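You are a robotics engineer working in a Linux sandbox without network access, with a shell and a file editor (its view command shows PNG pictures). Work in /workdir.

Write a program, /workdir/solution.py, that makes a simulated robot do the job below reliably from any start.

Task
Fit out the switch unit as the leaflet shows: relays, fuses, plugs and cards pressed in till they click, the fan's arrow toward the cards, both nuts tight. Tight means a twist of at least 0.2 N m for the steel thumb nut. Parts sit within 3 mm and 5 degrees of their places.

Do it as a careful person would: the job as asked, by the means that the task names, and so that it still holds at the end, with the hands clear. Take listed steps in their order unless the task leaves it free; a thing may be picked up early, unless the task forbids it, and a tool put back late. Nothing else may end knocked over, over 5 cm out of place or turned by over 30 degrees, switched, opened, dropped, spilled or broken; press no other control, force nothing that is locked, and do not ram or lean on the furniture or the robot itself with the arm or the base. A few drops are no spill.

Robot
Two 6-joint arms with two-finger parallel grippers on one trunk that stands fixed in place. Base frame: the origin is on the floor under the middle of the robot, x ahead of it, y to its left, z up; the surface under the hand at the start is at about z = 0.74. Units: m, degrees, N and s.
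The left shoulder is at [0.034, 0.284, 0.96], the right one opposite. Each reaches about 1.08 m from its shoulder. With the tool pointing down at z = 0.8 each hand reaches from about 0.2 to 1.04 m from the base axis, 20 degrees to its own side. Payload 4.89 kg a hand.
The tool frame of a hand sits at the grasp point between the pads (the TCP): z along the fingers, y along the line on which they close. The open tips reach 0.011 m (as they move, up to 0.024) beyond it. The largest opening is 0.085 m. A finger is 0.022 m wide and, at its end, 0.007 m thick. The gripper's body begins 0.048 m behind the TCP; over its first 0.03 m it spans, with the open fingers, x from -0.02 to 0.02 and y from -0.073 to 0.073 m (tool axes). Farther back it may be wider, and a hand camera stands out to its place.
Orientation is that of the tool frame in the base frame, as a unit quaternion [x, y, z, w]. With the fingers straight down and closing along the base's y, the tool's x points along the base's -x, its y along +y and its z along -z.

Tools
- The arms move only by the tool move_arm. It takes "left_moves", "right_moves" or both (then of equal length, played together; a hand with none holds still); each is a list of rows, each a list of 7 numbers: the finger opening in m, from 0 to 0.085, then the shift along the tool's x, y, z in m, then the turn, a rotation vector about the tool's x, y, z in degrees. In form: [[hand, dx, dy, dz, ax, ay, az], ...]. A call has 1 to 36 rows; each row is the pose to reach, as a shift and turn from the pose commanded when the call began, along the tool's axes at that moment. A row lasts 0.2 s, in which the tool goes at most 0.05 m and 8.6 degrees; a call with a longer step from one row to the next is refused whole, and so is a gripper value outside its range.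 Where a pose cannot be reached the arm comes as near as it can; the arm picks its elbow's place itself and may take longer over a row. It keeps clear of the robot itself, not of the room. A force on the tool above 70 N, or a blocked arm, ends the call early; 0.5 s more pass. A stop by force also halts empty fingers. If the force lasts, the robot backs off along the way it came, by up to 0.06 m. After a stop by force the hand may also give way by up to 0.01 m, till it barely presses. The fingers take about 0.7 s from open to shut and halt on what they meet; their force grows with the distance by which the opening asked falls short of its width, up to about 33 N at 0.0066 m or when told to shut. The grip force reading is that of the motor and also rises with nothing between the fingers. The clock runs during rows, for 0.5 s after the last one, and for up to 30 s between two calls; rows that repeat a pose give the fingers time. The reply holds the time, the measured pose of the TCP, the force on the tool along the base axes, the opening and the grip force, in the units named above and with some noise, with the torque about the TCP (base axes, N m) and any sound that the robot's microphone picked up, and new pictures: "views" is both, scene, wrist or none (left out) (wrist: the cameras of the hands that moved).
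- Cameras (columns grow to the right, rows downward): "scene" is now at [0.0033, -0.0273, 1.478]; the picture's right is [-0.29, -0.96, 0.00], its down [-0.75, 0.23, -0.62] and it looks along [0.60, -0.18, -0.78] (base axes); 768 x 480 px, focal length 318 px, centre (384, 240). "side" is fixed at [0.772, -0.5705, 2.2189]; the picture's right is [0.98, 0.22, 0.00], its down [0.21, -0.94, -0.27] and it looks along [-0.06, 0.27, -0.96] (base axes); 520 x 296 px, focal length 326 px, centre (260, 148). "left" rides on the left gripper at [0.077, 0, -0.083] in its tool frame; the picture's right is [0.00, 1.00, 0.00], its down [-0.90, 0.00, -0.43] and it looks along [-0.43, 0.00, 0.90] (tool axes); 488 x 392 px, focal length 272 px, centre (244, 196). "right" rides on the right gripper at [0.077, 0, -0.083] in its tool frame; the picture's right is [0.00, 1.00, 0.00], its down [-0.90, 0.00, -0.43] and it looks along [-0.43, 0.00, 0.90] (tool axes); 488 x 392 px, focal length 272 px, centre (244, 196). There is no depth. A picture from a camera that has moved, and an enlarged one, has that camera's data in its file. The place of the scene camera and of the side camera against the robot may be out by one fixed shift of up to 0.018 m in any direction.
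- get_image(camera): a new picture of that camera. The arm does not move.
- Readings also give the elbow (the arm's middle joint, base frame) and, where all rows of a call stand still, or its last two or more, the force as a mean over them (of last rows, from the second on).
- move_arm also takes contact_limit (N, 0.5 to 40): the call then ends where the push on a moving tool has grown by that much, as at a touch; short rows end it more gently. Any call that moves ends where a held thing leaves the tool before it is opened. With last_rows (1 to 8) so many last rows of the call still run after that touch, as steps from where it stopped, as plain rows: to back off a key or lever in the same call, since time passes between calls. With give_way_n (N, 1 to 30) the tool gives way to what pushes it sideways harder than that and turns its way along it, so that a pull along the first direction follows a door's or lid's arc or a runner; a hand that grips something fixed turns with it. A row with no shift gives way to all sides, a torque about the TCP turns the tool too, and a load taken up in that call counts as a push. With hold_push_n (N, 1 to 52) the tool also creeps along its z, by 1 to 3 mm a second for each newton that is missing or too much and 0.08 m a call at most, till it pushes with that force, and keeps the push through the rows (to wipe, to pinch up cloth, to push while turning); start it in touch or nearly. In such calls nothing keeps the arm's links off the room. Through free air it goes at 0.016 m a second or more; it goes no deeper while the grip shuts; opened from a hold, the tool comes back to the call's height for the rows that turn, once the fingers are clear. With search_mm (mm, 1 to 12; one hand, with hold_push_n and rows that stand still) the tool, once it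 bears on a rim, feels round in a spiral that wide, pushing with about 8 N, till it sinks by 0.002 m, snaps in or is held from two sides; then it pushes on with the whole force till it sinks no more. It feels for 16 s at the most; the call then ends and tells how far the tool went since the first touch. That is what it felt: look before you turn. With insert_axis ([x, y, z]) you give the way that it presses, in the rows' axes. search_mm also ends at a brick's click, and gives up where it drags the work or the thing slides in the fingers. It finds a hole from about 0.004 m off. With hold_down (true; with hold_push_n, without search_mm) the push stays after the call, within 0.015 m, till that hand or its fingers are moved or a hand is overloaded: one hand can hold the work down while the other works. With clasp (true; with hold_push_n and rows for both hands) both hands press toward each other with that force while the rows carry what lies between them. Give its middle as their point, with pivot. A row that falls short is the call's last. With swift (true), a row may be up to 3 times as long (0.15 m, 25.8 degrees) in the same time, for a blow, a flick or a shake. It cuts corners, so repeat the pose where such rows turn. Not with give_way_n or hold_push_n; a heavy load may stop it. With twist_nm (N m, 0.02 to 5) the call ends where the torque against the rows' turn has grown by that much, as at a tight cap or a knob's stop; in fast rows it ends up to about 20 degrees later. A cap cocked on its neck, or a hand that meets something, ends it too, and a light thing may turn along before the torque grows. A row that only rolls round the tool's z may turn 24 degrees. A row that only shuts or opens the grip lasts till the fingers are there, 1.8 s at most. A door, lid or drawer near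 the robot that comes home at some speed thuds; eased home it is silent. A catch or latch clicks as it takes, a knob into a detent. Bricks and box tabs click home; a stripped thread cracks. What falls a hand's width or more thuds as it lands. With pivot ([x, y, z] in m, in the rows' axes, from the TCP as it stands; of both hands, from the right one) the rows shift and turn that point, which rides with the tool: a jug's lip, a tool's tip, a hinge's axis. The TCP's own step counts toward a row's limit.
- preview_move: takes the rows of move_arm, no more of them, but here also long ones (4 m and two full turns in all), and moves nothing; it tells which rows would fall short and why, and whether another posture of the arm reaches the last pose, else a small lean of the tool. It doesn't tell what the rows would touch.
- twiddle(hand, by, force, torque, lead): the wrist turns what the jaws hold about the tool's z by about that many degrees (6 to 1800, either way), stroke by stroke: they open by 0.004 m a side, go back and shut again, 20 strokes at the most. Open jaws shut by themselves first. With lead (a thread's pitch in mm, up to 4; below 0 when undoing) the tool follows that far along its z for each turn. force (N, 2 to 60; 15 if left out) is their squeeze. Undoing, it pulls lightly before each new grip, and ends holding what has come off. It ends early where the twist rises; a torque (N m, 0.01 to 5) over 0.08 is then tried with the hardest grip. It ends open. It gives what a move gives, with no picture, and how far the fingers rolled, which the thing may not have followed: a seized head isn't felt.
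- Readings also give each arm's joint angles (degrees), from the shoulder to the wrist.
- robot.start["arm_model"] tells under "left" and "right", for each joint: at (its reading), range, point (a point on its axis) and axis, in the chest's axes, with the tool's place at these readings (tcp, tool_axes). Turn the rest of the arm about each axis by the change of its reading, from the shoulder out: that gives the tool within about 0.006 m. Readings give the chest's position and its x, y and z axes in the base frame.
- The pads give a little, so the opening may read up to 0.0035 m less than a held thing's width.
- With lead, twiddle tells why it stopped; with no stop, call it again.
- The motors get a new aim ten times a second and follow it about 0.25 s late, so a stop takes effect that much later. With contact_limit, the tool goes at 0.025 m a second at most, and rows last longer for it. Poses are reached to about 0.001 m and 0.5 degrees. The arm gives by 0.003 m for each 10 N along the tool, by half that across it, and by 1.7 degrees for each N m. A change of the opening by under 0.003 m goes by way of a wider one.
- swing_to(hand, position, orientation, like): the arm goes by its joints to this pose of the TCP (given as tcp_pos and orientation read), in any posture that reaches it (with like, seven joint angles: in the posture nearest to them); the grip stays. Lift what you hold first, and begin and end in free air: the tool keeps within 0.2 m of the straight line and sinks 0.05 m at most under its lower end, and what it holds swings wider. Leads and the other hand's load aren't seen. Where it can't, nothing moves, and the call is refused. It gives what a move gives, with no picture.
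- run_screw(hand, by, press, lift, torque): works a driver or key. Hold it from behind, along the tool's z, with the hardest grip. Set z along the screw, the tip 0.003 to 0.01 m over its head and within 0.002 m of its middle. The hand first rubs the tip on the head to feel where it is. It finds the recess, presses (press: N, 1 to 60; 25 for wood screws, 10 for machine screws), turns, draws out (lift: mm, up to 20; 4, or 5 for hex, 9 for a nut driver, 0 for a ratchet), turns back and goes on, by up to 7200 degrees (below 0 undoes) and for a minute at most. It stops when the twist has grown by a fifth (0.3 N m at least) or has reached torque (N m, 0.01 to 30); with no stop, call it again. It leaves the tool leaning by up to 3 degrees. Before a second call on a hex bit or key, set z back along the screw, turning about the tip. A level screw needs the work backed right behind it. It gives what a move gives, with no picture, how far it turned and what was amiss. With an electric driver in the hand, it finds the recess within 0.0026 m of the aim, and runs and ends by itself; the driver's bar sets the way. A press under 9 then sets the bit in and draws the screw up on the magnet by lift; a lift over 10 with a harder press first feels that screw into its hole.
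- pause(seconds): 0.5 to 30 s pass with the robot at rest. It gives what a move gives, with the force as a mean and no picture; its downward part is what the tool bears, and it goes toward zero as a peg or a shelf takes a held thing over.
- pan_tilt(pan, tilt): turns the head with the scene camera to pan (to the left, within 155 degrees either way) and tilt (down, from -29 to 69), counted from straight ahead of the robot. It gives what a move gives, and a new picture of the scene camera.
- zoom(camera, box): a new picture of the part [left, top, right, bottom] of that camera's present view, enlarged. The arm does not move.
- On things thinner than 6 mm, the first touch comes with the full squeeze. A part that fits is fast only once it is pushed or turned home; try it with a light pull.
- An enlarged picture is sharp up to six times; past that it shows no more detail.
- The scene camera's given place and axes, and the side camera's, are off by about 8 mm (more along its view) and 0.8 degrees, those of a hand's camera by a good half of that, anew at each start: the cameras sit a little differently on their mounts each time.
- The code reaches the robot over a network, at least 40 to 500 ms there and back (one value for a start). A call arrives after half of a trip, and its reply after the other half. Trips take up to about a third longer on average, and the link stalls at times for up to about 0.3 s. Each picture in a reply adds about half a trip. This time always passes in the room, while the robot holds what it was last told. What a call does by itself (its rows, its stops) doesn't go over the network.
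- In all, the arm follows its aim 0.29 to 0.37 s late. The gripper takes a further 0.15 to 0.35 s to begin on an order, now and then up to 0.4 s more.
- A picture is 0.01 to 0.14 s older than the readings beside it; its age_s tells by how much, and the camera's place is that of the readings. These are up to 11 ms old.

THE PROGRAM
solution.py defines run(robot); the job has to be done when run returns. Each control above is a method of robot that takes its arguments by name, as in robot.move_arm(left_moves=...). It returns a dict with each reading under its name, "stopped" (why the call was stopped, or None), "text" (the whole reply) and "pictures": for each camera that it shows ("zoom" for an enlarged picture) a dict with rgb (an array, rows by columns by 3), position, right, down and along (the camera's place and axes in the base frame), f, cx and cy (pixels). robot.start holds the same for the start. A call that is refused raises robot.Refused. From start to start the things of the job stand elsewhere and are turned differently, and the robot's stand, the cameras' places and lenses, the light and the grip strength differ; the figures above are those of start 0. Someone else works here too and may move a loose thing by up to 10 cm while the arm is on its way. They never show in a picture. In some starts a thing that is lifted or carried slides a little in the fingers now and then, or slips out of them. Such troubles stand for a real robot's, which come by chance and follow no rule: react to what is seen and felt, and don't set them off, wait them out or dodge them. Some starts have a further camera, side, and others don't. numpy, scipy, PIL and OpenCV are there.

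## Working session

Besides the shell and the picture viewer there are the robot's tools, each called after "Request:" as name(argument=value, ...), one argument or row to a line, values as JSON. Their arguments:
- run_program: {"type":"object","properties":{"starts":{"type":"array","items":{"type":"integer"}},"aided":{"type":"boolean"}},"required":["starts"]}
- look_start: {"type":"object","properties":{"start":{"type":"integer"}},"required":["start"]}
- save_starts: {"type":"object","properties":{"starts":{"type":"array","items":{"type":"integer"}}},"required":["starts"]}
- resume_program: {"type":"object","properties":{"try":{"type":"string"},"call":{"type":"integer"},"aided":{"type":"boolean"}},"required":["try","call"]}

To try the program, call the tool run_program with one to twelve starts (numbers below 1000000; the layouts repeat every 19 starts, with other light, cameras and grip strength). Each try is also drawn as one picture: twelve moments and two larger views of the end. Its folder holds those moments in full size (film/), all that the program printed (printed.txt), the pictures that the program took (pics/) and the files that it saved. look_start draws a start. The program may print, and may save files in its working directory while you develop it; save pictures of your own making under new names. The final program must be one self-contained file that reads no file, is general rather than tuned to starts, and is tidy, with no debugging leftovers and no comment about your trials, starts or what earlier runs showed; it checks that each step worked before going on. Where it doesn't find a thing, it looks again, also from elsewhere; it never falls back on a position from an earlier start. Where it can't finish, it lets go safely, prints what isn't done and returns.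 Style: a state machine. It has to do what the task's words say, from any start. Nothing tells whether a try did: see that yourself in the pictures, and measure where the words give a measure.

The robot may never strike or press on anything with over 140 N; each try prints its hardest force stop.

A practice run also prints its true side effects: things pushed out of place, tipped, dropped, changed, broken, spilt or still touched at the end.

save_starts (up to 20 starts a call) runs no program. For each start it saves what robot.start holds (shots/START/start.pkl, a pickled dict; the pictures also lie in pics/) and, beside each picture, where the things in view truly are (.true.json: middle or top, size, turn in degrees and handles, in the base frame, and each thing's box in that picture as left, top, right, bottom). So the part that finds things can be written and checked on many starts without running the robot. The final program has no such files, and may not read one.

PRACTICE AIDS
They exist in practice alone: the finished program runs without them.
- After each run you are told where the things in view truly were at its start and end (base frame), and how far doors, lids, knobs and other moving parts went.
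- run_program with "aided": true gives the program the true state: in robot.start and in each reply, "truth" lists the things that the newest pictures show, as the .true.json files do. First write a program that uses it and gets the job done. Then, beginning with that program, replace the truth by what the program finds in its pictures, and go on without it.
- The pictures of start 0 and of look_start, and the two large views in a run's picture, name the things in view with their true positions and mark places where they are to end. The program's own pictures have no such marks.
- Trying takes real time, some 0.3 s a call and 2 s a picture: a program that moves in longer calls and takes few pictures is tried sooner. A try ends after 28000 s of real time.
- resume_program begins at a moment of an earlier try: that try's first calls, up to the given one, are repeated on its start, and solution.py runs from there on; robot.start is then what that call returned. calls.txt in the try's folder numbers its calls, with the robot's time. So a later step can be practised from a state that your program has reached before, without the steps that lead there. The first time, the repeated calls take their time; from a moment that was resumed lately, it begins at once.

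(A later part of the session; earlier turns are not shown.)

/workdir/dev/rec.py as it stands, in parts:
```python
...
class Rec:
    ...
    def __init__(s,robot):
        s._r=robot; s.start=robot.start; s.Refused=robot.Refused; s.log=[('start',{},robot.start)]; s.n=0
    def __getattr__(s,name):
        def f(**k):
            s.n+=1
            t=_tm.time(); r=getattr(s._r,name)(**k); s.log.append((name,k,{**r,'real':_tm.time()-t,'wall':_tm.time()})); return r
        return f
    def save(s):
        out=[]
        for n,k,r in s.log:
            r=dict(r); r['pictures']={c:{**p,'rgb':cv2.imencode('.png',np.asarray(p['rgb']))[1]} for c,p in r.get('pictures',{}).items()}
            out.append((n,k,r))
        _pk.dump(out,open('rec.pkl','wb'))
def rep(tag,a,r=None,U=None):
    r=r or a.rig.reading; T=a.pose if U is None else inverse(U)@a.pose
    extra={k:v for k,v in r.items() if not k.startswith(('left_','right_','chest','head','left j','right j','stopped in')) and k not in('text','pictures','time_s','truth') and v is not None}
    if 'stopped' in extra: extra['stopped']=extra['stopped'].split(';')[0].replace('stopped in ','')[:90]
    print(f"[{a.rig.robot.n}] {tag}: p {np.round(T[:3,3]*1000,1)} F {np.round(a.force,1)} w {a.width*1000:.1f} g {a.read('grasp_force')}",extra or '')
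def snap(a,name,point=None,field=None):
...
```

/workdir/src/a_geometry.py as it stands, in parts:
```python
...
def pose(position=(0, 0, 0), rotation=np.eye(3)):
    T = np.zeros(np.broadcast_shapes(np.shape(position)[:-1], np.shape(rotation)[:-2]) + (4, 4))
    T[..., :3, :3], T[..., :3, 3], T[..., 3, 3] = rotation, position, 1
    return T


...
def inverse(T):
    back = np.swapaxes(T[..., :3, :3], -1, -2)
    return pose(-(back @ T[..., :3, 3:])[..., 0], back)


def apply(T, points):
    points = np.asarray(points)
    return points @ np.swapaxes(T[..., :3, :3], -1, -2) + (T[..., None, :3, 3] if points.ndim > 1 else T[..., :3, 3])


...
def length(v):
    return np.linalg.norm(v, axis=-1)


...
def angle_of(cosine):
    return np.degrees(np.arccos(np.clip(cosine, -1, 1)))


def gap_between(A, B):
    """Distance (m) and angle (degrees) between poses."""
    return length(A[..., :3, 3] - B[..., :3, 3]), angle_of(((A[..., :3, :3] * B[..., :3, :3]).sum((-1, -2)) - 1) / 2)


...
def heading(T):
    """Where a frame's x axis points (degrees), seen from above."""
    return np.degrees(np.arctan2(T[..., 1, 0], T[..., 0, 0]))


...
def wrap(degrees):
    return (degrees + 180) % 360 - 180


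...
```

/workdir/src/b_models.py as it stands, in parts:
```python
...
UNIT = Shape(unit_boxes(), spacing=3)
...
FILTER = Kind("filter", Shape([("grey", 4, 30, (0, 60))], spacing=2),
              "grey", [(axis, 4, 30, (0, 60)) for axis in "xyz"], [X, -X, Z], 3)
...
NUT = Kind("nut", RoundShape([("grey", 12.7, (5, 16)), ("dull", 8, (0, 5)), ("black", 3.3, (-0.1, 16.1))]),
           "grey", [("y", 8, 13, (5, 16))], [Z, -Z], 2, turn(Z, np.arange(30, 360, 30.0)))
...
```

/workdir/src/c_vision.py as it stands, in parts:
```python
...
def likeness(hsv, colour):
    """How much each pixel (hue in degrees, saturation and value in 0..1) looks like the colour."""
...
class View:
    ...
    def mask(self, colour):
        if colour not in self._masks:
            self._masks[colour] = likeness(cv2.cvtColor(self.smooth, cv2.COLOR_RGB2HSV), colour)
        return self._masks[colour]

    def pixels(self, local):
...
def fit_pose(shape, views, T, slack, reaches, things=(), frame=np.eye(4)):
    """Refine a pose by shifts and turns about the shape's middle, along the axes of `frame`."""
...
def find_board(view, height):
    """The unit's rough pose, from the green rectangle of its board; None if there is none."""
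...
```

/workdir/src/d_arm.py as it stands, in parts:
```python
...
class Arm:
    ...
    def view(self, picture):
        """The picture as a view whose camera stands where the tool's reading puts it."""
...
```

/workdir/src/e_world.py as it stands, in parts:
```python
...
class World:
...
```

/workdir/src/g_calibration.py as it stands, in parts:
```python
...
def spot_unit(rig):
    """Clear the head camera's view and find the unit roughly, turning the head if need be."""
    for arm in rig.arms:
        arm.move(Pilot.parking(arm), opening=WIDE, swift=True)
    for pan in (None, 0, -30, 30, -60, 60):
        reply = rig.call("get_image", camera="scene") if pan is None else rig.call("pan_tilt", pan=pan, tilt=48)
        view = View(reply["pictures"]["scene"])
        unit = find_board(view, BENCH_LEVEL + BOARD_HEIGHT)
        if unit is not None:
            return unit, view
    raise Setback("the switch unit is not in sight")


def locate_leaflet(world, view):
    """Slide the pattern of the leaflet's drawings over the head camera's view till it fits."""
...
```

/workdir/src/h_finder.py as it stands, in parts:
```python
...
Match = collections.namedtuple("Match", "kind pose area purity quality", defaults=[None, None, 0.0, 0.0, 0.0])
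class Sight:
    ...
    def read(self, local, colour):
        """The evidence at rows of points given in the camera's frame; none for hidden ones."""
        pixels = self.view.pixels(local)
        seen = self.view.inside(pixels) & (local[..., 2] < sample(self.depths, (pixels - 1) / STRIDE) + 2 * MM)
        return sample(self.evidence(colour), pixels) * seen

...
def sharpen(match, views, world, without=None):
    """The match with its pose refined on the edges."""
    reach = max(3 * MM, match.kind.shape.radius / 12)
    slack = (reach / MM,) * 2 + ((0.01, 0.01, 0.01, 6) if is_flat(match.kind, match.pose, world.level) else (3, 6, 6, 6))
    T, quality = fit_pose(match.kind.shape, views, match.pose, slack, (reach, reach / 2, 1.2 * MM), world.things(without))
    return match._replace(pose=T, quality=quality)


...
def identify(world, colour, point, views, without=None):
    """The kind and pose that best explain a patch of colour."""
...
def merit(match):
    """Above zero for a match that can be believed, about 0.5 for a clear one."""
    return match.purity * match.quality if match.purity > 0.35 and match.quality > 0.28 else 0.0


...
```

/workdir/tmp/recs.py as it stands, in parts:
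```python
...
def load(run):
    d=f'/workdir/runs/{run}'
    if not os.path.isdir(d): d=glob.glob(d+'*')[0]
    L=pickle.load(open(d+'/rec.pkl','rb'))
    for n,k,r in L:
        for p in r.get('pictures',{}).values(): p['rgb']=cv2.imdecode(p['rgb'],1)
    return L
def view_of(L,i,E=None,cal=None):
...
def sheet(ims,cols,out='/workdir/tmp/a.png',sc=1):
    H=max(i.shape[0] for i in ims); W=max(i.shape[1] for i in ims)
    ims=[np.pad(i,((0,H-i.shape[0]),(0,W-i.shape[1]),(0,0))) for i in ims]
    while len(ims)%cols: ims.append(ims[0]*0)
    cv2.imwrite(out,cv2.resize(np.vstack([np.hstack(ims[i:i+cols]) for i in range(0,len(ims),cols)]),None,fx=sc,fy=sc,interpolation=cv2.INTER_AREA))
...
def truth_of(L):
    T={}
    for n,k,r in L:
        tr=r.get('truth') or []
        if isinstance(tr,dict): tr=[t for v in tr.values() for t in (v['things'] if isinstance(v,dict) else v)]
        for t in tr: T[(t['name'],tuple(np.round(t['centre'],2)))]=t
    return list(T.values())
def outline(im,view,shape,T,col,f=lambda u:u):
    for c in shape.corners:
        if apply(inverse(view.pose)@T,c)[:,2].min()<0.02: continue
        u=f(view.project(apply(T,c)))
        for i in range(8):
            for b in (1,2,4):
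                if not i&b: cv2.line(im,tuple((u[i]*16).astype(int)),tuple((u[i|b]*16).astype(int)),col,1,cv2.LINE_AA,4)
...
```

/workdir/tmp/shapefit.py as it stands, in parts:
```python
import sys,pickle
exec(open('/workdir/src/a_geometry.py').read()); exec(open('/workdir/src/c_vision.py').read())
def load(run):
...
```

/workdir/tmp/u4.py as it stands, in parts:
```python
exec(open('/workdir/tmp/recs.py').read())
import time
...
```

View /workdir/tmp/a.png

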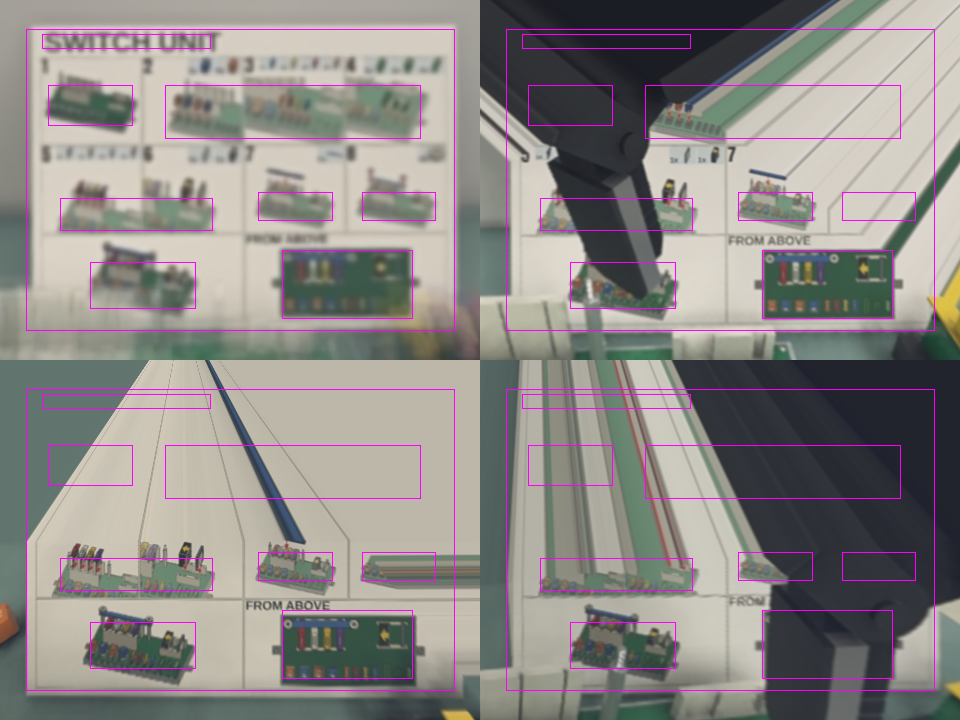

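```bash
cd /workdir && python3 - <<'E'
p='src/g_calibration.py'; s=open(p).read()
s=s.replace('''        if unit is not None:
            return unit, view
''','''        if unit is not None:
            seen, _ = fit_pose(UNIT, [view], unit, (15, 15, 15, 0.7, 0.7, 1), (0.008, 0.005, 0.003))
            view.pose = unit @ inverse(seen) @ view.pose
            return unit, view
''')
s=s.replace('''"""Clear the head camera's view and find the unit roughly, turning the head if need be."""''','''"""The unit's rough pose, and a clear view of the head camera that agrees with it."""''')
open(p,'w').write(s)
p='src/c_vision.py'; s=open(p).read()
s=s.replace('''            self._masks[colour] = likeness(cv2.cvtColor(self.smooth, cv2.COLOR_RGB2HSV), colour)
        return self._masks[colour]
''','''            self._masks[colour] = (255 * likeness(cv2.cvtColor(self.smooth, cv2.COLOR_RGB2HSV), colour)).astype(np.uint8)
        return self._masks[colour] / np.float32(255)
''')
open(p,'w').write(s)
p='dev/rec.py'; s=open(p).read()
s=s.replace("s.log=[('start',{},robot.start)]","s.log=[('start',{},s.pack(robot.start))]")
s=s.replace("s.log.append((name,k,{**r,'real':_tm.time()-t,'wall':_tm.time()})); return r","s.log.append((name,k,{**s.pack(r),'real':_tm.time()-t,'wall':_tm.time()})); return r")
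a=s.index("    def save(s):"); b=s.index("def rep(")
s=s[:a]+'''    def pack(s,r):
        r=dict(r); r['pictures']={c:{**p,'rgb':cv2.imencode('.png',np.asarray(p['rgb']))[1]} for c,p in r.get('pictures',{}).items()}
        return r
    def save(s): _pk.dump(s.log,open('rec.pkl','wb'))
'''+s[b:]
s=s.replace("np.round(a.force,1)","np.round(a.read('force'),1)")
open(p,'w').write(s)
p='tmp/recs.py'; s=open(p).read()
s+='''
def world_of(L,C):
    head=[view_of(L,i) for i,(n,k,r) in enumerate(L[:6]) if n=='get_image' and k['camera']=='scene'][0]
    U=find_board(head,0.7702); U2,q=fit_pose(UNIT,[head],U,(15,15,15,0.7,0.7,1),(0.008,0.005,0.003))
    head.pose=C['unit']@inverse(U2)@head.pose; W=World(C['unit']); locate_leaflet(W,head); return W
def error_of(kind,T,truth):
    c=apply(T,kind.shape.middle); t=min(truth,key=lambda t:length(c-t['centre'])); e=(c-t['centre'])*1000
    if length(e)>25: return None
    tilt=angle_of(T[2,2]); dy=wrap((heading(T)-t['yaw'])*(2 if kind is FILTER else len(kind.twins[:2])))/len(kind.twins[:2])
    return t['name'],e,tilt-t['tilt'],dy if t['tilt']<5 else 0,t['tilt']
def log(*a): pass
'''
open(p,'w').write(s)
E
cat > tmp/u5.py <<'E'
exec(open('/workdir/tmp/recs.py').read())
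import time
for s in sys.argv[1:]:
    L=load(f'012_start{s}'); C=pickle.load(open(f'/workdir/runs/012_start{s}/cal.pkl','rb')); W=world_of(L,C); truth=truth_of(L)
    kinds={p.kind.name:p.kind for p in W.pieces}
    for p,(n,T) in zip(W.pieces,C['found']): p.pose=T
    ims=[]; out={}
    for i,shots in sorted(C['shots'].items()):
        p=W.pieces[i]; V=[view_of(L,j,cal=C['cal']) for j in shots]; point=apply(p.pose,p.kind.shape.middle); row=[]
        for k,views in enumerate(([V[0]],[V[1]],V)):
            t=time.time()
            if p.kind is FILTER and p.pose[2,2]>0.99: m=sharpen(Match(FILTER,p.pose,1,0.5),views,W,p)
            else: m=identify(W,p.kind.colour,point,views,p)
            row.append((m,time.time()-t))
        ref=row[2][0]; txt=''
        for m,t in row:
            if m.kind is None: txt+=' | none'; continue
            d,a=gap_between(m.pose@m.kind.twins@pose(m.kind.shape.middle),ref.pose@pose(ref.kind.shape.middle)) if ref.kind else (np.zeros(1),np.zeros(1))
            txt+=f" | {'' if m.kind is p.kind else m.kind.name} p{m.purity:.2f} q{m.quality:.2f} d{d.min()*1000:.1f} a{a.min():.0f}"
        e=error_of(ref.kind,ref.pose,truth) if ref.kind else None
        bad=any(m.kind is not p.kind or merit(m)<0.25 or gap_between(m.pose@m.kind.twins@pose(m.kind.shape.middle),ref.pose@pose(ref.kind.shape.middle))[0].min()>0.0012 or gap_between(m.pose@m.kind.twins,ref.pose)[1].min()>(16 if m.kind is NUT else 4) for m,_ in row) or (e and (length(e[1])>1.6 or abs(e[2])>4 or abs(e[3])>3))
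        if bad:
            print(s,p.kind.name,txt,'' if not e else f'E {e[0]} {e[1].round(1)} {e[2]:.0f} {e[3]:.0f} t{e[4]}',f'{row[2][1]:.1f}s',flush=True)
            for v,(m,_) in zip(V,row):
                im=v.rgb[:,:,::-1].copy()
                if m.kind: outline(im,v,m.kind.shape,m.pose,(255,0,255))
                ims.append(cv2.resize(im,(244,196),interpolation=cv2.INTER_AREA))
        if ref.kind: out[i]=(ref.kind.name,ref.pose)
    pickle.dump((W.unit,W.leaflet,C['found'],out),open(f'/workdir/tmp/world{s}.pkl','wb'))
    if ims: sheet(ims,6,f'/workdir/tmp/c{s}.png')
E
export OMP_NUM_THREADS=1 OPENBLAS_NUM_THREADS=1; (python3 tmp/u5.py 19 20 22 23 24 > tmp/o1.txt 2>&1 & python3 tmp/u5.py 26 28 31 33 > tmp/o2.txt 2>&1; wait); cat tmp/o1.txt tmp/o2.txt
```

```text
19 orange fuse  |  p0.63 q0.35 d13.2 a177 |  p0.96 q0.58 d1.1 a2 |  p0.96 q0.62 d0.0 a0 E orange blade fuse [-0.2 -0.2  0.7] 2 0 t88 0.3s
19 red fuse  |  p0.55 q0.18 d19.2 a78 |  p0.53 q0.32 d12.9 a166 |  p0.85 q0.42 d0.0 a0 E red blade fuse [0.6 0.3 2. ] -10 0 t88 0.2s
19 yellow fuse  |  p0.46 q0.44 d12.3 a177 |  p0.53 q0.38 d12.0 a177 |  p0.96 q0.61 d0.0 a0 E yellow blade fuse [0.6 0.1 1.3] 1 0 t88 0.2s
19 blue fuse  |  p0.87 q0.32 d2.8 a5 |  p0.97 q0.46 d1.0 a3 |  p0.89 q0.27 d0.0 a0 E blue blade fuse [-0.3 -0.6 -4.2] 19 0 t69 0.4s
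19 red card  |  p0.98 q0.43 d1.6 a1 |  p0.93 q0.60 d1.2 a1 |  p0.95 q0.63 d0.0 a0 E red plug-in card [-0.2  0.4 -0.8] 0 0 t1 0.3s
19 white card  |  p0.95 q0.58 d1.5 a2 |  p0.52 q0.44 d1.0 a2 |  p0.87 q0.57 d0.0 a0 E white plug-in card [-0.2  0.1 -0.5] 1 0 t1 0.1s
19 purple card  |  p0.80 q0.48 d0.9 a2 |  p0.98 q0.42 d1.5 a2 |  p0.89 q0.53 d0.0 a0  0.1s
20 orange fuse  |  p0.52 q0.19 d10.8 a171 |  p0.73 q0.65 d0.2 a0 |  p0.96 q0.54 d0.0 a0 E orange blade fuse [-0.8  0.  -0.1] -0 0 t88 0.1s
20 red fuse  |  p0.96 q0.65 d0.0 a0 |  p0.61 q0.25 d12.8 a175 |  p0.93 q0.62 d0.0 a0 E red blade fuse [ 0.  -0.3 -0.1] -0 0 t88 0.1s
20 yellow fuse  |  p0.42 q0.33 d12.5 a172 |  p0.68 q0.26 d12.2 a172 |  p0.93 q0.50 d0.0 a0 E yellow blade fuse [-0.2 -0.5  0.7] -4 0 t88 0.3s
20 blue fuse  |  p0.68 q0.36 d12.6 a177 |  p0.79 q0.44 d11.8 a177 |  p0.98 q0.62 d0.0 a0 E blue blade fuse [-0.6  0.1 -0.3] 1 0 t88 0.4s
20 long plug  |  p0.80 q0.57 d0.1 a0 |  p0.57 q0.42 d0.5 a0 |  p0.69 q0.50 d0.0 a0 E long link plug [0.  0.1 0.4] 0 -0 t0 0.5s
20 red card  |  p0.93 q0.43 d1.2 a2 |  p0.98 q0.51 d1.7 a2 |  p0.92 q0.54 d0.0 a0 E red plug-in card [-0.2  0.9 -0.2] 1 -1 t1 0.3s
20 purple card  |  p0.91 q0.44 d1.7 a2 |  p0.74 q0.42 d1.1 a2 |  p0.82 q0.53 d0.0 a0  0.1s
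20 filter  |  p0.50 q0.48 d0.9 a0 |  p0.50 q0.68 d0.1 a0 |  p0.50 q0.46 d0.0 a0 E grey air filter [-0.7 -0.9  0.1] 0 -0 t0 0.0s
22 orange fuse  |  p0.55 q0.41 d12.3 a177 |  p0.54 q0.36 d12.4 a177 |  p0.96 q0.69 d0.0 a0 E orange blade fuse [ 0.2 -0.4  0.1] 2 0 t88 0.4s
22 yellow fuse  |  p0.43 q0.36 d12.8 a175 |  p0.96 q0.71 d0.5 a1 |  p0.87 q0.66 d0.0 a0 E yellow blade fuse [-0.6 -0.1  1.2] -1 0 t88 0.3s
22 blue fuse  |  p0.63 q0.23 d14.4 a90 |  p0.57 q0.39 d12.0 a177 |  p0.90 q0.60 d0.0 a0 E blue blade fuse [ 0.8 -0.3  1.8] 1 0 t88 0.3s
22 medium plug  |  p0.74 q0.52 d0.0 a0 |  p0.39 q0.29 d1.3 a1 |  p0.48 q0.38 d0.0 a0 E medium link plug [ 0.4 -0.   1.3] 0 -0 t0 0.5s
22 red card  |  p0.98 q0.54 d0.2 a0 |  p0.98 q0.64 d0.9 a0 |  p0.94 q0.59 d0.0 a0 E red plug-in card [-0.8 -0.8  1.3] -1 0 t1 0.3s
22 white card  |  p0.77 q0.47 d0.1 a0 |  p0.97 q0.75 d1.3 a0 |  p0.89 q0.60 d0.0 a0 E white plug-in card [ 0.7 -0.4  1.3] -1 0 t1 0.1s
22 yellow card  |  p0.95 q0.65 d2.1 a1 |  p0.97 q0.72 d2.1 a1 |  p0.98 q0.72 d0.0 a0  0.3s
22 bar  |  p0.99 q0.74 d0.2 a0 |  p0.99 q0.54 d1.6 a0 |  p0.99 q0.70 d0.0 a0 E blue retaining bar [-0.4  0.2  0.9] 0 0 t0 0.2s
22 nut  | none |  p0.91 q0.16 d0.4 a0 |  p0.91 q0.15 d0.0 a0 E orange relay [  9.2 -14.5 -14. ] 0 -83 t0 0.1s
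23 orange relay  |  p0.88 q0.60 d0.1 a0 |  p0.82 q0.22 d10.5 a90 |  p0.83 q0.47 d0.0 a0 E orange relay [0.3 0.1 0. ] 0 0 t0 0.1s
23 orange fuse  |  p0.59 q0.38 d12.3 a177 |  p0.60 q0.41 d12.9 a177 |  p0.99 q0.57 d0.0 a0 E orange blade fuse [ 0.2 -0.2  0.4] 1 0 t88 0.4s
23 red fuse  |  p0.90 q0.52 d0.6 a12 |  p0.94 q0.31 d12.7 a164 |  p0.94 q0.52 d0.0 a0 E red blade fuse [ 0.4 -0.4  0. ] -12 0 t88 0.3s
23 yellow fuse  |  p0.91 q0.27 d12.7 a175 |  p0.92 q0.37 d2.3 a0 |  p0.88 q0.53 d0.0 a0 E yellow blade fuse [ 0.5  0.1 -0.5] -0 0 t88 0.3s
23 blue fuse  | blue relay p0.51 q0.26 d10.5 a90 |  p0.95 q0.70 d0.1 a0 |  p0.96 q0.64 d0.0 a0 E blue blade fuse [-0.1  0.3 -0.5] -0 0 t88 0.3s
23 long plug  |  p0.54 q0.37 d1.3 a1 |  p0.68 q0.46 d1.3 a1 |  p0.67 q0.40 d0.0 a0 E long link plug [0.2 0.6 1.2] 1 0 t0 0.5s
23 short plug  |  p0.77 q0.49 d1.0 a1 |  p0.48 q0.41 d0.2 a0 |  p0.59 q0.34 d0.0 a0 E short link plug [-0.7  0.2  0. ] 0 -0 t0 0.5s
23 purple card  | none |  p0.91 q0.13 d59.7 a46 |  p0.79 q0.28 d0.0 a0 E red plug-in card [ -6.6   0.6 -15.2] 88 93 t1 0.2s
24 orange fuse  |  p0.97 q0.70 d1.8 a11 |  p0.53 q0.30 d12.7 a165 |  p0.98 q0.52 d0.0 a0 E orange blade fuse [-0.3 -0.5  1.4] -11 0 t88 0.4s
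24 red fuse  |  p0.55 q0.37 d12.7 a177 |  p0.54 q0.37 d12.5 a177 |  p0.94 q0.54 d0.0 a0 E red blade fuse [-0.1  0.5  0.4] 1 0 t88 0.3s
24 yellow fuse  |  p0.54 q0.44 d12.0 a175 |  p0.50 q0.28 d12.0 a175 |  p0.98 q0.57 d0.0 a0 E yellow blade fuse [ 0.3  0.2 -0.2] -1 0 t88 0.3s
24 blue fuse  | blue relay p0.79 q0.23 d17.3 a121 |  p0.74 q0.32 d11.9 a176 |  p0.94 q0.57 d0.0 a0 E blue blade fuse [0.3 0.5 0.5] 0 0 t88 0.4s
24 long plug  |  p0.75 q0.43 d0.1 a0 |  p0.77 q0.48 d6.2 a0 |  p0.76 q0.51 d0.0 a0 E long link plug [-0.2  0.2  0.3] 0 1 t0 0.2s
24 short plug  |  p0.60 q0.47 d0.3 a1 |  p0.74 q0.47 d0.6 a0 |  p0.56 q0.38 d0.0 a0 E short link plug [-0.4  0.4  0.3] 0 -1 t0 0.4s
24 medium plug  |  p0.47 q0.39 d0.2 a0 |  p0.81 q0.48 d0.2 a0 |  p0.61 q0.44 d0.0 a0 E medium link plug [-0.3  0.6  0.3] 0 -1 t0 0.2s
24 red card  |  p0.97 q0.65 d1.2 a1 |  p0.82 q0.47 d6.8 a1 |  p0.96 q0.63 d0.0 a0 E red plug-in card [-0.4  0.3 -0.8] 0 -0 t1 0.3s
24 white card  |  p0.94 q0.67 d0.6 a180 |  p0.91 q0.42 d1.2 a1 |  p0.96 q0.65 d0.0 a0 E white plug-in card [ 0.1 -0.5 -0.3] -0 -0 t1 0.2s
24 purple card  | none | none | none  0.0s
24 nut  |  p0.91 q0.53 d0.1 a13 |  p0.86 q0.37 d4.4 a14 |  p0.79 q0.54 d0.0 a0  0.3s
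26 blue relay  |  p0.78 q0.40 d16.5 a121 |  p0.93 q0.60 d0.2 a1 |  p0.92 q0.60 d0.0 a0 E blue relay [-0.5  0.2  0.3] 0 0 t0 0.4s
26 orange fuse  |  p0.62 q0.35 d12.5 a176 |  p0.57 q0.28 d12.9 a176 |  p0.98 q0.59 d0.0 a0 E orange blade fuse [-0.5 -0.   0.8] -0 0 t88 0.4s
26 red fuse  |  p0.55 q0.44 d12.5 a178 | red card p0.42 q0.20 d51.3 a179 |  p0.98 q0.59 d0.0 a0 E red blade fuse [-0.1 -0.1  0.3] 2 0 t88 0.3s
26 yellow fuse  |  p0.58 q0.32 d12.0 a176 |  p0.53 q0.27 d12.7 a176 |  p0.97 q0.63 d0.0 a0 E yellow blade fuse [-0.2  0.  -0.2] -0 0 t88 0.2s
26 blue fuse  |  p0.63 q0.36 d12.8 a175 |  p0.97 q0.65 d0.2 a0 |  p0.97 q0.64 d0.0 a0 E blue blade fuse [-0.5 -0.1 -0.2] -0 0 t88 0.1s
26 red card  |  p0.93 q0.54 d1.4 a0 |  p0.97 q0.69 d1.6 a180 |  p0.90 q0.67 d0.0 a0 E red plug-in card [-0.4 -0.7 -1. ] -1 1 t1 0.3s
26 white card  |  p0.94 q0.72 d1.2 a2 |  p0.98 q0.60 d1.4 a2 |  p0.96 q0.71 d0.0 a0 E white plug-in card [ 0.3  0.7 -0.3] 1 0 t1 0.1s
26 yellow card  |  p0.97 q0.48 d2.2 a1 |  p0.98 q0.72 d1.7 a1 |  p0.98 q0.67 d0.0 a0  0.3s
26 purple card  |  p0.89 q0.47 d1.3 a1 |  p0.74 q0.27 d12.5 a1 |  p0.97 q0.57 d0.0 a0  0.2s
28 orange fuse  |  p0.54 q0.28 d16.5 a92 |  p0.89 q0.28 d14.7 a180 |  p0.87 q0.20 d0.0 a0 E orange blade fuse [ 2.   0.1 12.1] 92 0 t88 0.2s
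28 red fuse  |  p0.57 q0.42 d13.2 a175 |  p0.96 q0.67 d0.3 a0 |  p0.95 q0.57 d0.0 a0 E red blade fuse [-0.3 -0.7 -0.6] -0 0 t88 0.1s
28 yellow fuse  |  p0.96 q0.71 d1.1 a3 |  p0.54 q0.33 d13.0 a178 |  p0.98 q0.55 d0.0 a0 E yellow blade fuse [0.2 0.4 0.5] 3 0 t88 0.3s
28 blue fuse  |  p0.77 q0.19 d11.4 a89 |  p0.30 q0.20 d13.3 a176 |  p0.78 q0.65 d0.0 a0 E blue blade fuse [ 0.4 -0.1  0.6] 3 0 t88 0.3s
28 bar  |  p0.99 q0.61 d26.2 a0 |  p0.99 q0.74 d0.4 a0 |  p1.00 q0.72 d0.0 a0 E blue retaining bar [-0.2  0.5 -0.4] 0 -0 t0 0.1s
31 orange fuse  |  p0.97 q0.73 d1.4 a1 |  p0.54 q0.33 d13.1 a176 |  p0.98 q0.68 d0.0 a0 E orange blade fuse [ 0.4 -0.4  0.4] 1 0 t88 0.4s
31 red fuse  |  p0.62 q0.43 d12.3 a176 |  p0.59 q0.29 d12.0 a176 |  p0.98 q0.68 d0.0 a0 E red blade fuse [-0.6  0.  -0.2] 0 0 t88 0.3s
31 yellow fuse  |  p0.75 q0.25 d14.2 a159 |  p0.78 q0.24 d7.5 a109 |  p0.76 q0.54 d0.0 a0 E yellow blade fuse [-0.1  0.5  1.4] 1 0 t70 0.3s
31 blue fuse  |  p0.68 q0.17 d7.3 a56 | none |  p0.57 q0.60 d0.0 a0 E blue blade fuse [ 0.2 -0.2  0.3] 1 0 t88 0.3s
31 filter  |  p0.50 q0.48 d0.4 a1 |  p0.50 q0.50 d0.5 a1 |  p0.50 q0.45 d0.0 a0 E grey air filter [ 4.8  0.7 -0.8] 0 2 t0 0.0s
31 fan  |  p0.85 q0.35 d0.5 a2 |  p0.94 q0.28 d0.8 a3 |  p0.88 q0.42 d0.0 a0 E black fan cassette [ 0.1 -0.1 -0.8] 0 -0 t0 0.4s
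31 nut  |  p0.83 q0.53 d0.1 a2 |  p0.87 q0.33 d5.0 a1 |  p0.72 q0.56 d0.0 a0  0.3s
31 nut  |  p0.77 q0.52 d0.1 a1 |  p0.01 q0.31 d1.8 a180 |  p0.43 q0.54 d0.0 a0  0.3s
33 orange fuse  |  p0.63 q0.31 d12.6 a167 |  p0.56 q0.30 d12.9 a167 |  p0.97 q0.45 d0.0 a0 E orange blade fuse [-0.5  0.2  1.9] -8 0 t88 0.4s
33 red fuse  |  p0.50 q0.17 d11.3 a163 |  p0.93 q0.49 d11.7 a75 |  p0.96 q0.47 d0.0 a0 E red blade fuse [-0.7  0.1  1.9] -13 0 t88 0.3s
33 yellow fuse  |  p0.47 q0.41 d12.1 a169 |  p0.90 q0.24 d14.1 a99 |  p0.93 q0.56 d0.0 a0 E yellow blade fuse [-0.   0.1  0.4] -7 0 t88 0.3s
33 blue fuse  |  p0.51 q0.40 d12.5 a176 |  p0.53 q0.36 d12.2 a176 |  p0.99 q0.62 d0.0 a0 E blue blade fuse [ 0.   0.2 -0.1] 1 0 t88 0.4s
33 short plug  |  p0.82 q0.45 d0.1 a0 |  p0.38 q0.22 d1.9 a1 |  p0.62 q0.45 d0.0 a0 E short link plug [-0.1  0.3  0.9] 0 -0 t0 0.2s
33 medium plug  |  p0.82 q0.53 d0.0 a0 |  p0.60 q0.42 d0.1 a0 |  p0.71 q0.47 d0.0 a0 E medium link plug [0.1 0.  0.9] 0 0 t0 0.2s
33 red card  |  p0.97 q0.47 d1.8 a1 |  p0.88 q0.38 d1.1 a1 |  p0.93 q0.41 d0.0 a0 E red plug-in card [-0.7  0.1 -0.2] 0 0 t1 0.3s
33 white card  |  p0.98 q0.50 d0.4 a0 |  p0.90 q0.69 d0.6 a0 |  p0.96 q0.55 d0.0 a0 E white plug-in card [ 0.6 -1.3  0.9] -1 0 t1 0.1s
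```

```bash
cd /workdir && cat > tmp/u6.py <<'E'
import pickle,collections,numpy as np
for s in ('012_start20','012_start28','012_start33','010_start4','009_start4'):
    try: L=pickle.load(open(f'/workdir/runs/{s}/rec.pkl','rb'))
    except Exception as e: print(s,e); continue
    R=collections.defaultdict(list); t=0
    for n,k,r in L[1:]:
        if 'real' not in r: continue
        dt=r.get('time_s',t)-t; t+=dt; R[n].append((r['real'],dt))
    print(s,'robot',t,'wall',round(L[-1][2].get('wall',0)-L[1][2].get('wall',0)),{n:(len(v),round(sum(a for a,b in v)),round(sum(b for a,b in v))) for n,v in R.items()})
E
python3 tmp/u6.py; ls -la --time-style=full-iso runs/012_*/calls.txt runs/012_*/solution.py | awk '{print $7,$9}' | sort
```

```text
012_start20 robot 194.8 wall 970 {'move_arm': (67, 130, 195), 'get_image': (26, 23, 0), 'zoom': (40, 44, 0)}
012_start28 robot 178.8 wall 976 {'move_arm': (71, 105, 179), 'get_image': (27, 19, 0), 'zoom': (40, 32, 0)}
012_start33 robot 221.9 wall 986 {'move_arm': (71, 118, 222), 'get_image': (29, 27, 0), 'zoom': (40, 34, 0)}
010_start4 robot 328.3 wall 134 {'move_arm': (10, 25, 168), 'zoom': (4, 3, 0), 'twiddle': (3, 112, 160)}
009_start4 robot 144.2 wall 211 {'move_arm': (62, 204, 144), 'zoom': (7, 6, 0), 'get_image': (4, 3, 0)}
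00:00:00.000000000 runs/012_start19/calls.txt
00:00:00.000000000 runs/012_start20/calls.txt
00:00:00.000000000 runs/012_start22/calls.txt
00:00:00.000000000 runs/012_start23/calls.txt
00:00:00.000000000 runs/012_start24/calls.txt
00:00:00.000000000 runs/012_start25/calls.txt
00:00:00.000000000 runs/012_start26/calls.txt
00:00:00.000000000 runs/012_start28/calls.txt
00:00:00.000000000 runs/012_start30/calls.txt
00:00:00.000000000 runs/012_start31/calls.txt
00:00:00.000000000 runs/012_start33/calls.txt
00:00:00.000000000 runs/012_start34/calls.txt
22:57:25.298756623 runs/012_start25/solution.py
22:57:27.676275024 runs/012_start19/solution.py
22:57:28.449308236 runs/012_start30/solution.py
22:57:30.906816904 runs/012_start20/solution.py
22:58:03.302334135 runs/012_start26/solution.py
22:58:08.773652789 runs/012_start22/solution.py
22:58:09.158002454 runs/012_start31/solution.py
22:58:11.326481205 runs/012_start23/solution.py
22:58:47.156848892 runs/012_start24/solution.py
22:58:55.335005992 runs/012_start28/solution.py
22:58:55.691421387 runs/012_start34/solution.py
22:58:56.483163073 runs/012_start33/solution.py
```

```bash
cd /workdir && cat dev/e6.py | sed -n 1,73p; cat dev/e8.py; cat runs/010_start4/printed.txt | cut -c1-260 | head -40
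```

```text
def main(robot):
    rig=Rig(robot); a=rig.right
    rig.left.move(shift(0.45,0.6,1.1)@DOWN,opening=0.04)
    U=shift(0.7549,-0.0007,0.7703)@turn(Z,-90)
    TOP=turn(Y,180)   # closing along part y
    def pick(T,G,w,extra=0.01,up=0.12):
        P=T@G
        a.move(shift(z=0.1)@a.pose if a.pose[2,3]<0.9 else a.pose,shift(z=0.12)@P,shift(z=0.03)@P,opening=w+extra); a.settle(shift(z=0.03)@P,0.001); a.move(P,speed=0.5); a.settle(P); rep('at',a)
        Gm=inverse(T)@a.pose
        a.set_fingers(0); rep('shut',a); a.move(shift(z=0.04)@P,shift(z=up)@P); rep('lifted',a); Gm[:3,3]-=Gm[:3,1]*(Gm[:3,1]@(Gm[:3,3]-G[:3,3])); return Gm
    def down(): return [float(v) for v in a.pose[:3,:3].T@-Z]
    def over(S,G,h,hi=0.1):
        P=S@G; a.move(shift(z=h+hi)@P,shift(z=h)@P); a.settle(shift(z=h)@P); rep('over',a,U=U); print('goal',((inverse(U)@P)[:3,3]*1000).round(1))
    # fuse: lying, x up, blades toward yaw+? 
    T=shift(0.553,0.038,0.744)@turn(Z,24)@turn(Y,-88)@shift(z=-0.0165)
    v=None
    def grip(tilt,flip,corner,g):
        R=turn(Y,tilt)@TOP@turn(Z,flip); z=R[:3,2]; x=R[:3,0]*np.sign(R[0,0])
        return pose(np.array(corner)*MM+x*0.011-z*tip_reach(g),R[:3,:3])
    G=grip(45,0,(-3,0,25),0.028)
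    a.move(shift(z=0.1)@T@G,opening=0.04); snap(a,'f0',T[:3,3],0.08); print(apply(T@G,CAMERA_PLACE),apply(T,[0,0,0.03]),T[:3,0])
    G=pick(T,G,0.028); snap(a,'f1',apply(a.pose,[0,0,0.022]),0.07)
    S=U@shift(FUSE_X[0]*MM,FRONT_ROW*MM,0.0033)
    over(S,G,0.016,0.06); snap(a,'f2',S[:3,3]+[0,0,0.02],0.08); scene_snap(rig,'f3',S[:3,3])
    r=a.play([a.pose]*5,hold_push_n=25,search_mm=3,insert_axis=down()); rep('search',a,r,U)
    r=a.play([a.pose]*2); rep(' still',a,r,U); snap(a,'f4',S[:3,3]+[0,0,0.02],0.08)
    a.set_fingers(0.036); rep('open',a,U=U); a.move(shift(z=0.1)@a.pose)
    P=S@shift(z=0.033+0.024)@TOP@turn(Z,180)
    a.move(shift(z=0.04)@P,shift(z=0.01)@P,opening=0); snap(a,'f5',S[:3,3]+[0,0,0.02],0.08)
    r=a.play([a.pose]*15,hold_push_n=40); rep('press',a,r,U)
    # card
    T=shift(0.832,-0.312,0.744)@turn(Z,-90); G=shift(0,-0.017,0.0765+0.024)@TOP@turn(Z,90)
    if abs(a.roll(T@G))>90: G=G@turn(Z,180)
    G=pick(T,G,0.012,up=0.13); snap(a,'c0'); scene_snap(rig,'c1',a.pose[:3,3]-[0,0,0.05],48)
    S=U@shift(CARD_X[2]*MM,REAR_ROW*MM,0.001)
    over(S,G,0.072,0.02); snap(a,'c2',S[:3,3]+[0,0,0.09],0.13); scene_snap(rig,'c3',S[:3,3]+[0,0,0.08],48)
    r=a.play([a.pose]*5,hold_push_n=30,search_mm=3); rep('search',a,r,U)
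    r=a.play([a.pose]*15,hold_push_n=40); rep('press',a,r,U)
    a.move(shift(z=0.02)@a.pose,contact_limit=38); rep('up',a,U=U)
    a.set_fingers(0.022); rep('open',a,U=U); a.move(shift(z=0.1)@a.pose)
    # fan
    T=shift(0.728,-0.496,0.74)@turn(Z,-135); G=shift(0,0,0.04+0.024)@TOP@turn(Z,90)
    if abs(a.roll(T@G))>90: G=G@turn(Z,180)
    G=pick(T,G,0.025,up=0.15); snap(a,'n0')
    S=U@shift(FAN_X*MM,REAR_ROW*MM,0.0)
    over(S,G,0.039,0.08)
    r=a.play([a.pose]*5,hold_push_n=20,search_mm=3); rep('search',a,r,U)
    a.set_fingers(0.035); rep('open',a,U=U); a.move(shift(z=0.1)@a.pose)
    T=shift(0.832,-0.385,0.744)@turn(Z,-90); G=shift(0,0,0.045+0.024)@TOP@turn(Z,90)
    if abs(a.roll(T@G))>90: G=G@turn(Z,180)
    G=pick(T,G,0.008,extra=0.008,up=0.15); snap(a,'n1')
    S=U@shift(FILTER_X*MM,REAR_ROW*MM,0.0)
    over(S,G,0.039,0.08)
    r=a.play([a.pose]*5,hold_push_n=20,search_mm=3); rep('search',a,r,U)
    a.set_fingers(0.018); rep('open',a,U=U); a.move(shift(z=0.1)@a.pose)
    # bar
    T=shift(0.692,-0.336,0.74)@turn(Z,-89); G=shift(0,0,0.0025+0.024)@TOP
    G=pick(T,G,0.018,up=0.17); snap(a,'b0')
    S=U@shift(-73*MM,POST_Y*MM,0.075)
    over(S,G,0.024,0.03); snap(a,'b1')
    r=a.play([a.pose]*5,hold_push_n=10,search_mm=3); rep('search',a,r,U); snap(a,'b2')
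    a.set_fingers(0.028); rep('open',a,U=U); a.move(shift(z=0.06)@a.pose)
    # nut
    T=shift(0.5985,-0.288,0.74); G=shift(0,0,0.005+0.024)@DOWN
    G=pick(T,G,0.026,extra=0.02,up=0.17); snap(a,'t0',apply(a.pose,[0,0,0.022]),0.06)
    S=U@shift(POST_X[1]*MM,POST_Y*MM,0.085)@turn(Z,90)
    over(S,G,0.014,0.03); snap(a,'t1',apply(a.pose,[0,0,0.03]),0.08)
    r=a.play([a.pose]*5,hold_push_n=6,search_mm=3); rep('search',a,r,U); snap(a,'t2',apply(a.pose,[0,0,0.03]),0.08)
    for k in range(3):
        r=rig.call('twiddle',hand='right',by=1500,force=15,torque=0.3,lead=1.0); rep('twiddle',a,r,U); print(r['text'][:400] if not r['text'].startswith('time') else r['text'][-400:])
        if r['stopped']: break
    a.opening=0.04; a.move(shift(z=0.05)@a.pose); snap(a,'t3',S[:3,3],0.08)
    a.move(shift(0.55,-0.5,1.05)@DOWN); scene_snap(rig,'scene',U[:3,3]+[0,0,0.03])
def main(robot):
    import os
    print('files',os.getcwd(),os.path.exists('/workdir/shots/4/start.pkl'),os.listdir('.'),list(robot.start.keys())[:40], os.cpu_count())
    robot.start={**robot.start,'arm_model':ARM_MODEL,'pictures':{c:{**p,'rgb':np.zeros(p['rgb'],np.uint8)} for c,p in LENS.items()}}
    rig=Rig(robot); a=rig.right; b=rig.left; a.opening=0; b.opening=0.04
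    b.move(shift(0.45,0.3,1.2)@DOWN,shift(0.45,0.6,1.1)@DOWN)
    U=shift(0.7549,-0.0007,0.7703)@turn(Z,-90)
    stud=apply(U,[POST_X[1]*MM,POST_Y*MM,0]); N=shift(-0.0023,0,0.0277)
    def at(h,roll,N=N): return a.with_roll(stud+Z*h,-Z,roll)@inverse(N)
    def info(tag,r):
        rep(tag,a,r,U); print('    roll',round(a.roll(a.pose)),'tq',a.read('wrist_torque'))
    a.move(at(0.15,160),at(0.101,160)); a.settle(at(0.101,160)); info('over',None); snap(a,'t0',stud+Z*0.1,0.07)
    r=a.move(at(0.088,160),contact_limit=2,rest=0); info('touch',r)
    r=a.play([a.pose]*5,hold_push_n=3); info('push',r)
    def spin(deg,N,**o):
        n=int(np.ceil(abs(deg)/20)); rows=[[a.opening,0,0,0,0,0,deg*(i+1)/n] for i in range(n)]
        return rig.call('move_arm',right_moves=rows,**({'pivot':[float(v) for v in N]} if N is not None else {}),**o)
    for k in range(2):
        r=spin(160,N[:3,3],hold_push_n=3); info('spin',r)
    snap(a,'t1',stud+Z*0.1,0.07)
    a.set_fingers(0.036); info('open',None); snap(a,'t2',stud+Z*0.1,0.07)
    for k in range(3):
        r=rig.call('twiddle',hand='right',by=720,force=15,torque=0.3,lead=1.0); info('twiddle',r); print(r['time_s'])
        if r['stopped']: break
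    snap(a,'t3',stud+Z*0.1,0.07); scene_snap(rig,'scene',stud+Z*0.09,32)
files /workdir/runs/010_start4 True ['.link', 'solution.py', 'printed.txt'] ['stopped', 'text', 'time_s', 'left_tcp_pos', 'left_orientation', 'left_force', 'left_wrist_torque', 'left_grip_width', 'left_grasp_force', 'left_joint angles', 'left_elbow', 'right_tc
[5] over: p [ 15.2  73.8 129.1] F [ 0.9 -0.3  0. ] w 26.0 g 36.1 
    roll 160 tq [-0.04, 0.0, -0.01]
[7] touch: p [ 14.9  74.3 119.8] F [0.2 0.3 1.1] w 26.0 g 35.6 {'stopped': 'row 1 (right hand): the force on the tool changed by as much as was asked'}
    roll 160 tq [0.06, 0.0, -0.01]
[8] push: p [ 14.9  74.4 119.8] F [-2.5 -0.3  1.7] w 26.0 g 35.8 
    roll 160 tq [-0.02, 0.0, -0.03]
[9] spin: p [ 16.1  68.4 119.5] F [-6.7 -0.8  2. ] w 26.0 g 36.3 
    roll 0 tq [-0.03, 0.17, 0.0]
[10] spin: p [ 13.1  73.7 118.8] F [-2.1  2.2  1.6] w 26.0 g 36.3 
    roll -160 tq [0.03, -0.02, 0.0]
[12] open: p [ 14.2  74.4 118.1] F [-0.4  0.2  0.5] w 36.1 g 0.1 
    roll -160 tq [0.0, 0.01, 0.0]
[14] twiddle: p [ 15.2  71.1 117.7] F [-0.   0.1 -0. ] w 40.6 g 0.1 {'fingers rolled': 720.0, 'strokes': 6}
    roll 21 tq [-0.01, 0.03, 0.0]
233.2
[15] twiddle: p [ 15.1  71.3 116.9] F [-0. -0. -0.] w 40.6 g 0.0 {'fingers rolled': 720.0, 'strokes': 6}
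    roll 21 tq [-0.03, -0.01, 0.0]
288.1
[16] twiddle: p [ 14.7  71.6 116. ] F [ 0.2 -0.1 -0.2] w 39.8 g 0.0 {'stopped': 'the twist at the wrist rose to the torque asked for', 'fingers rolled': 421.0, 'strokes': 5}
    roll 12 tq [0.0, -0.03, 0.04]
328.3
Traceback (most recent call last):
  File "solution.py", line 617, in run
    try: main(r)
         ~~~~^^^
  File "solution.py", line 645, in main
    snap(a,'t3',stud+Z*0.1,0.07); scene_snap(rig,'scene',stud+Z*0.09,32)
                                  ~~~~~~~~~~^^^^^^^^^^^^^^^^^^^^^^^^^^^^
  File "solution.py", line 612, in scene_snap
    p=rig.robot.start['pictures']['scene']; v=View(p); u=v.project(np.array(point))
                                              ~~~~^^^
  File "solution.py", line 232, in __init__
    axes = np.stack([picture["right"], picture["down"], picture["along"]], 1)
                     ~~~~~~~^^^^^^^^^
KeyError: 'right'
```

```bash
cd /workdir && cat runs/009_start4/printed.txt | cut -c1-230 | head -70; grep -h -i "snap\|search\|sank\|felt" runs/00[4-8]_start4/printed.txt | cut -c1-330 | head -30
```

```text
[4] at: p [570.2  45.6 765.4] F [-0.1 -0.6  0.8] w 37.9 g 0.1 
[5] shut: p [570.4  45.7 765.6] F [0.2 0.1 0. ] w 28.6 g 35.9 
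[6] lifted: p [566.5  46.5 889.7] F [-0.7  0.4  0.4] w 28.6 g 36.2 
[10] over: p [ 17.8 -57.8  55.8] F [-0.2  0.4  0. ] w 28.6 g 35.4 
goal [ 16.8 -58.1  39.3]
[13] search: p [ 18.4 -57.9  38.4] F [-0.5 -0.5  7.2] w 28.6 g 35.8 {'stopped': 'row 5 (right hand): it sank and bears again, or is held from two sides', 'the right tool went since the first touch': [0.0002, -0.0011, -0.0095], 'he
[15] open: p [ 18.4 -57.9  38.4] F [ 0.4 -0.1  0.3] w 36.9 g 0.0 
[18] touch: p [ -4.3 -57.9  60.3] F [-1.   0.4  1.1] w 0.0 g 25.8 {'stopped': 'row 1 (right hand): the force on the tool changed by as much as was asked'}
[19] press 15: p [ -4.7 -57.8  60. ] F [-2.7 -0.2 13.4] w 0.0 g 26.3 
[20] press 30: p [ -5.6 -57.7  59.6] F [-6.2 -0.9 27.5] w 0.0 g 26.0 
[21] off: p [ -5.6 -58.7  74.8] F [-0.5  0.3 -0.4] w 0.0 g 29.2 
[22] touch: p [ -5.5 -57.9  60.2] F [-0.3 -1.3  0.1] w 0.0 g 25.6 {'stopped': 'row 1 (right hand): the force on the tool changed by as much as was asked'}
[26] at: p [ 815.3 -274.9  845.1] F [ 0.1  0.  -0.3] w 21.8 g 0.2 
[27] shut: p [ 815.3 -274.9  845.1] F [ 0.  -0.1 -0.1] w 11.8 g 35.6 
[28] lifted: p [ 813.8 -276.7  971.9] F [ 0.6 -0.9 -0.3] w 11.8 g 36.0 
[31] over: p [-21.4  27.7 173.9] F [ 0.1  0.1 -1. ] w 11.8 g 36.1 
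goal [-22.   26.4 102.1]
[33] slide: p [-22.2  27.1 158.4] F [-0.2  0.3  2. ] w 11.8 g 35.8 {'stopped': 'row 1 (right hand): the force on the tool changed by as much as was asked'}
[34] push 10: p [-22.   26.9 157.9] F [-3.4 -1.   8.5] w 11.8 g 36.3 
[35] push 20: p [-22.3  26.6 144.1] F [-7.8 -1.4 14.8] w 11.8 g 36.3 
[36] push 30: p [-22.2  26.2 111.5] F [-3.  -0.1  0.5] w 11.8 g 35.8 
[37] search: p [-22.   26.4 107.8] F [-3.1 -1.8  7.5] w 11.8 g 36.2 {'the right tool went since the first touch': [0.0, -0.0004, -0.0026]}
[38] open: p [-21.9  26.4 107.8] F [-0.1 -0.1  0.3] w 21.9 g 0.0 
[41] touch: p [-22.1  41.2 121.5] F [ 0.4 -0.6 -0.6] w 0.0 g 26.0 {'stopped': 'row 1 (right hand): the force on the tool changed by as much as was asked'}
[42] press 25: p [-22.1  41.9 117.2] F [-0.2 -0.9 16.9] w 0.0 g 25.8 {'heard': 'snap'}
[43] press 35: p [-22.2  41.9 117.2] F [-1.4 -2.  32.9] w 0.0 g 26.1 
[44] press 45: p [-22.2  42.  117.1] F [-3.  -3.3 43.5] w 0.0 g 25.4 
[45] press 52: p [-22.2  42.  117. ] F [-4.4 -4.  50.9] w 0.0 g 26.1 
[46] off: p [-22.3  41.3 117.6] F [1.7 0.  1. ] w 0.0 g 28.9 
[47] touch: p [-22.3  41.2 117.6] F [-0.8  0.2  1.1] w 0.0 g 29.6 {'stopped': 'row 1 (right hand): the force on the tool changed by as much as was asked'}
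[51] at: p [ 692.4 -335.4  766. ] F [-0.5  0.7  1.1] w 27.8 g 0.0 
[52] shut: p [ 692.4 -335.4  765.9] F [-0.  -0.2  0.2] w 17.8 g 35.5 
[53] lifted: p [ 692.  -336.2  937.9] F [-0.7 -0.3 -1.6] w 17.8 g 35.7 
[57] over: p [-71.2  69.2 129.2] F [-0.6  0.1 -0.9] w 17.8 g 35.7 {'right hand out of reach, approached as far as the arm can': 'row 1 (row 1: joint 3 at its end (1 is at the shoulder); short by 0.006 m and 0.0 degrees)'}
goal [-73.6  72.1 101. ]
[59] slide: p [-74.6  71.5 102.6] F [-0.3 -1.3 -1.9] w 17.8 g 36.0 
[60] search: p [-72.7  69.9 101.8] F [ 0.7 -0.   6.6] w 17.8 g 35.8 {'stopped': 'row 5 (right hand): it sank and bears again, or is held from two sides', 'right hand out of reach, approached as far as the arm can': 'row 5 (row 5: 
[62] open: p [-72.7  70.  101.8] F [-0.1  0.  -0.2] w 27.9 g 0.1 
[66] at: p [ 599.6 -287.9  767.7] F [0.5 0.2 1.1] w 46.0 g 0.0 
[67] shut: p [ 599.6 -287.9  767.7] F [ 0.1 -0.1  0.2] w 25.9 g 35.3 
[68] lifted: p [ 599.9 -291.   937.1] F [-0.8  0.3 -1.1] w 25.9 g 35.9 
0.3777506328449317 [[-2.76727199e-01  7.66044443e-01  5.80170637e-01  5.49462157e-01]
 [ 3.29790633e-01  6.42787610e-01 -6.91420442e-01 -1.47817754e-02]
 [-9.02585284e-01  2.22044605e-16 -4.30511097e-01  1.16376665e+00]
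 [ 0.00000000e+00  0.00000000e+00  0.00000000e+00  1.00000000e+00]]
[23] touch: p [-116.8  -57.9   56.6] F [  2.5   2.  -10.6] w 28.0 g 35.9 {'stopped': "stopped in row 2 (left hand): the force on the tool changed by as much as was asked; the commanded pose now lies on the row's line, as far along as the tool got", 'heard': 'snap', 'stopped in row 2 (left hand)': "the force on the tool changed b
[46] search: p [-41.  -58.1  40.7] F [-0.2 -0.7 20.4] w 27.8 g 35.8 {'stopped': 'stopped in row 5 (left hand): it sank and bears again, or is held from two sides; the commanded pose is now the measured one', 'the left tool went since the first touch': [-0.0025, -0.0014, -0.025], 'heard': 'snap', 'stopped in row 5 (left hand)': '
[64] search: p [130.8 -57.6  39.6] F [-0.4  1.2  8. ] w 22.9 g 35.7 {'stopped': 'stopped in row 5 (left hand): it sank and bears again, or is held from two sides; the commanded pose is now the measured one', 'the left tool went since the first touch': [0.0004, 0.0012, -0.0063], 'heard': 'snap', 'stopped in row 5 (left hand)': 'i
[21] search: p [ 19.2 -56.7  47. ] F [ 0.3 -1.1  7.8] w 27.9 g 35.6 {'the right tool went since the first touch': [0.0008, -0.0014, -0.0025]}
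[46] search: p [-54.9  26.1 102.9] F [0.3 0.1 5.7] w 11.9 g 35.6 {'stopped': 'row 5 (right hand): it sank and bears again, or is held from two sides', 'the right tool went since the first touch': [0.0002, -0.0012, -0.0002], 'stops so far': '1, the hardest at 70 N'}
[66] search: p [96.  42.2 66. ] F [-0.2  0.6  5.2] w 24.8 g 35.7 {'stopped': 'row 5 (right hand): it sank and bears again, or is held from two sides', 'the right tool went since the first touch': [-0.0009, -0.0011, 0.0002], 'stops so far': '1, the hardest at 70 N'}
[84] search: p [145.   43.2  73.4] F [-2.2 -0.2  5.8] w 8.0 g 36.2 {'stopped': 'row 5 (right hand): it sank and bears again, or is held from two sides', 'the right tool went since the first touch': [-0.0003, 0.0007, -0.03], 'stops so far': '1, the hardest at 70 N'}
[101] search: p [-71.9  69.6  99.2] F [0.4 0.6 7.2] w 0.0 g 25.8 {'the right tool went since the first touch': [-0.0011, 0.0001, -0.0001], 'stops so far': '1, the hardest at 70 N'}
[119] search: p [ 16.6  78.2 117. ] F [-0.2 -0.2  4.8] w 26.0 g 36.0 {'stopped': 'row 5 (right hand): it sank and bears again, or is held from two sides', 'the right tool went since the first touch': [0.0042, -0.0018, -0.0054], 'stops so far': '1, the hardest at 70 N'}
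```

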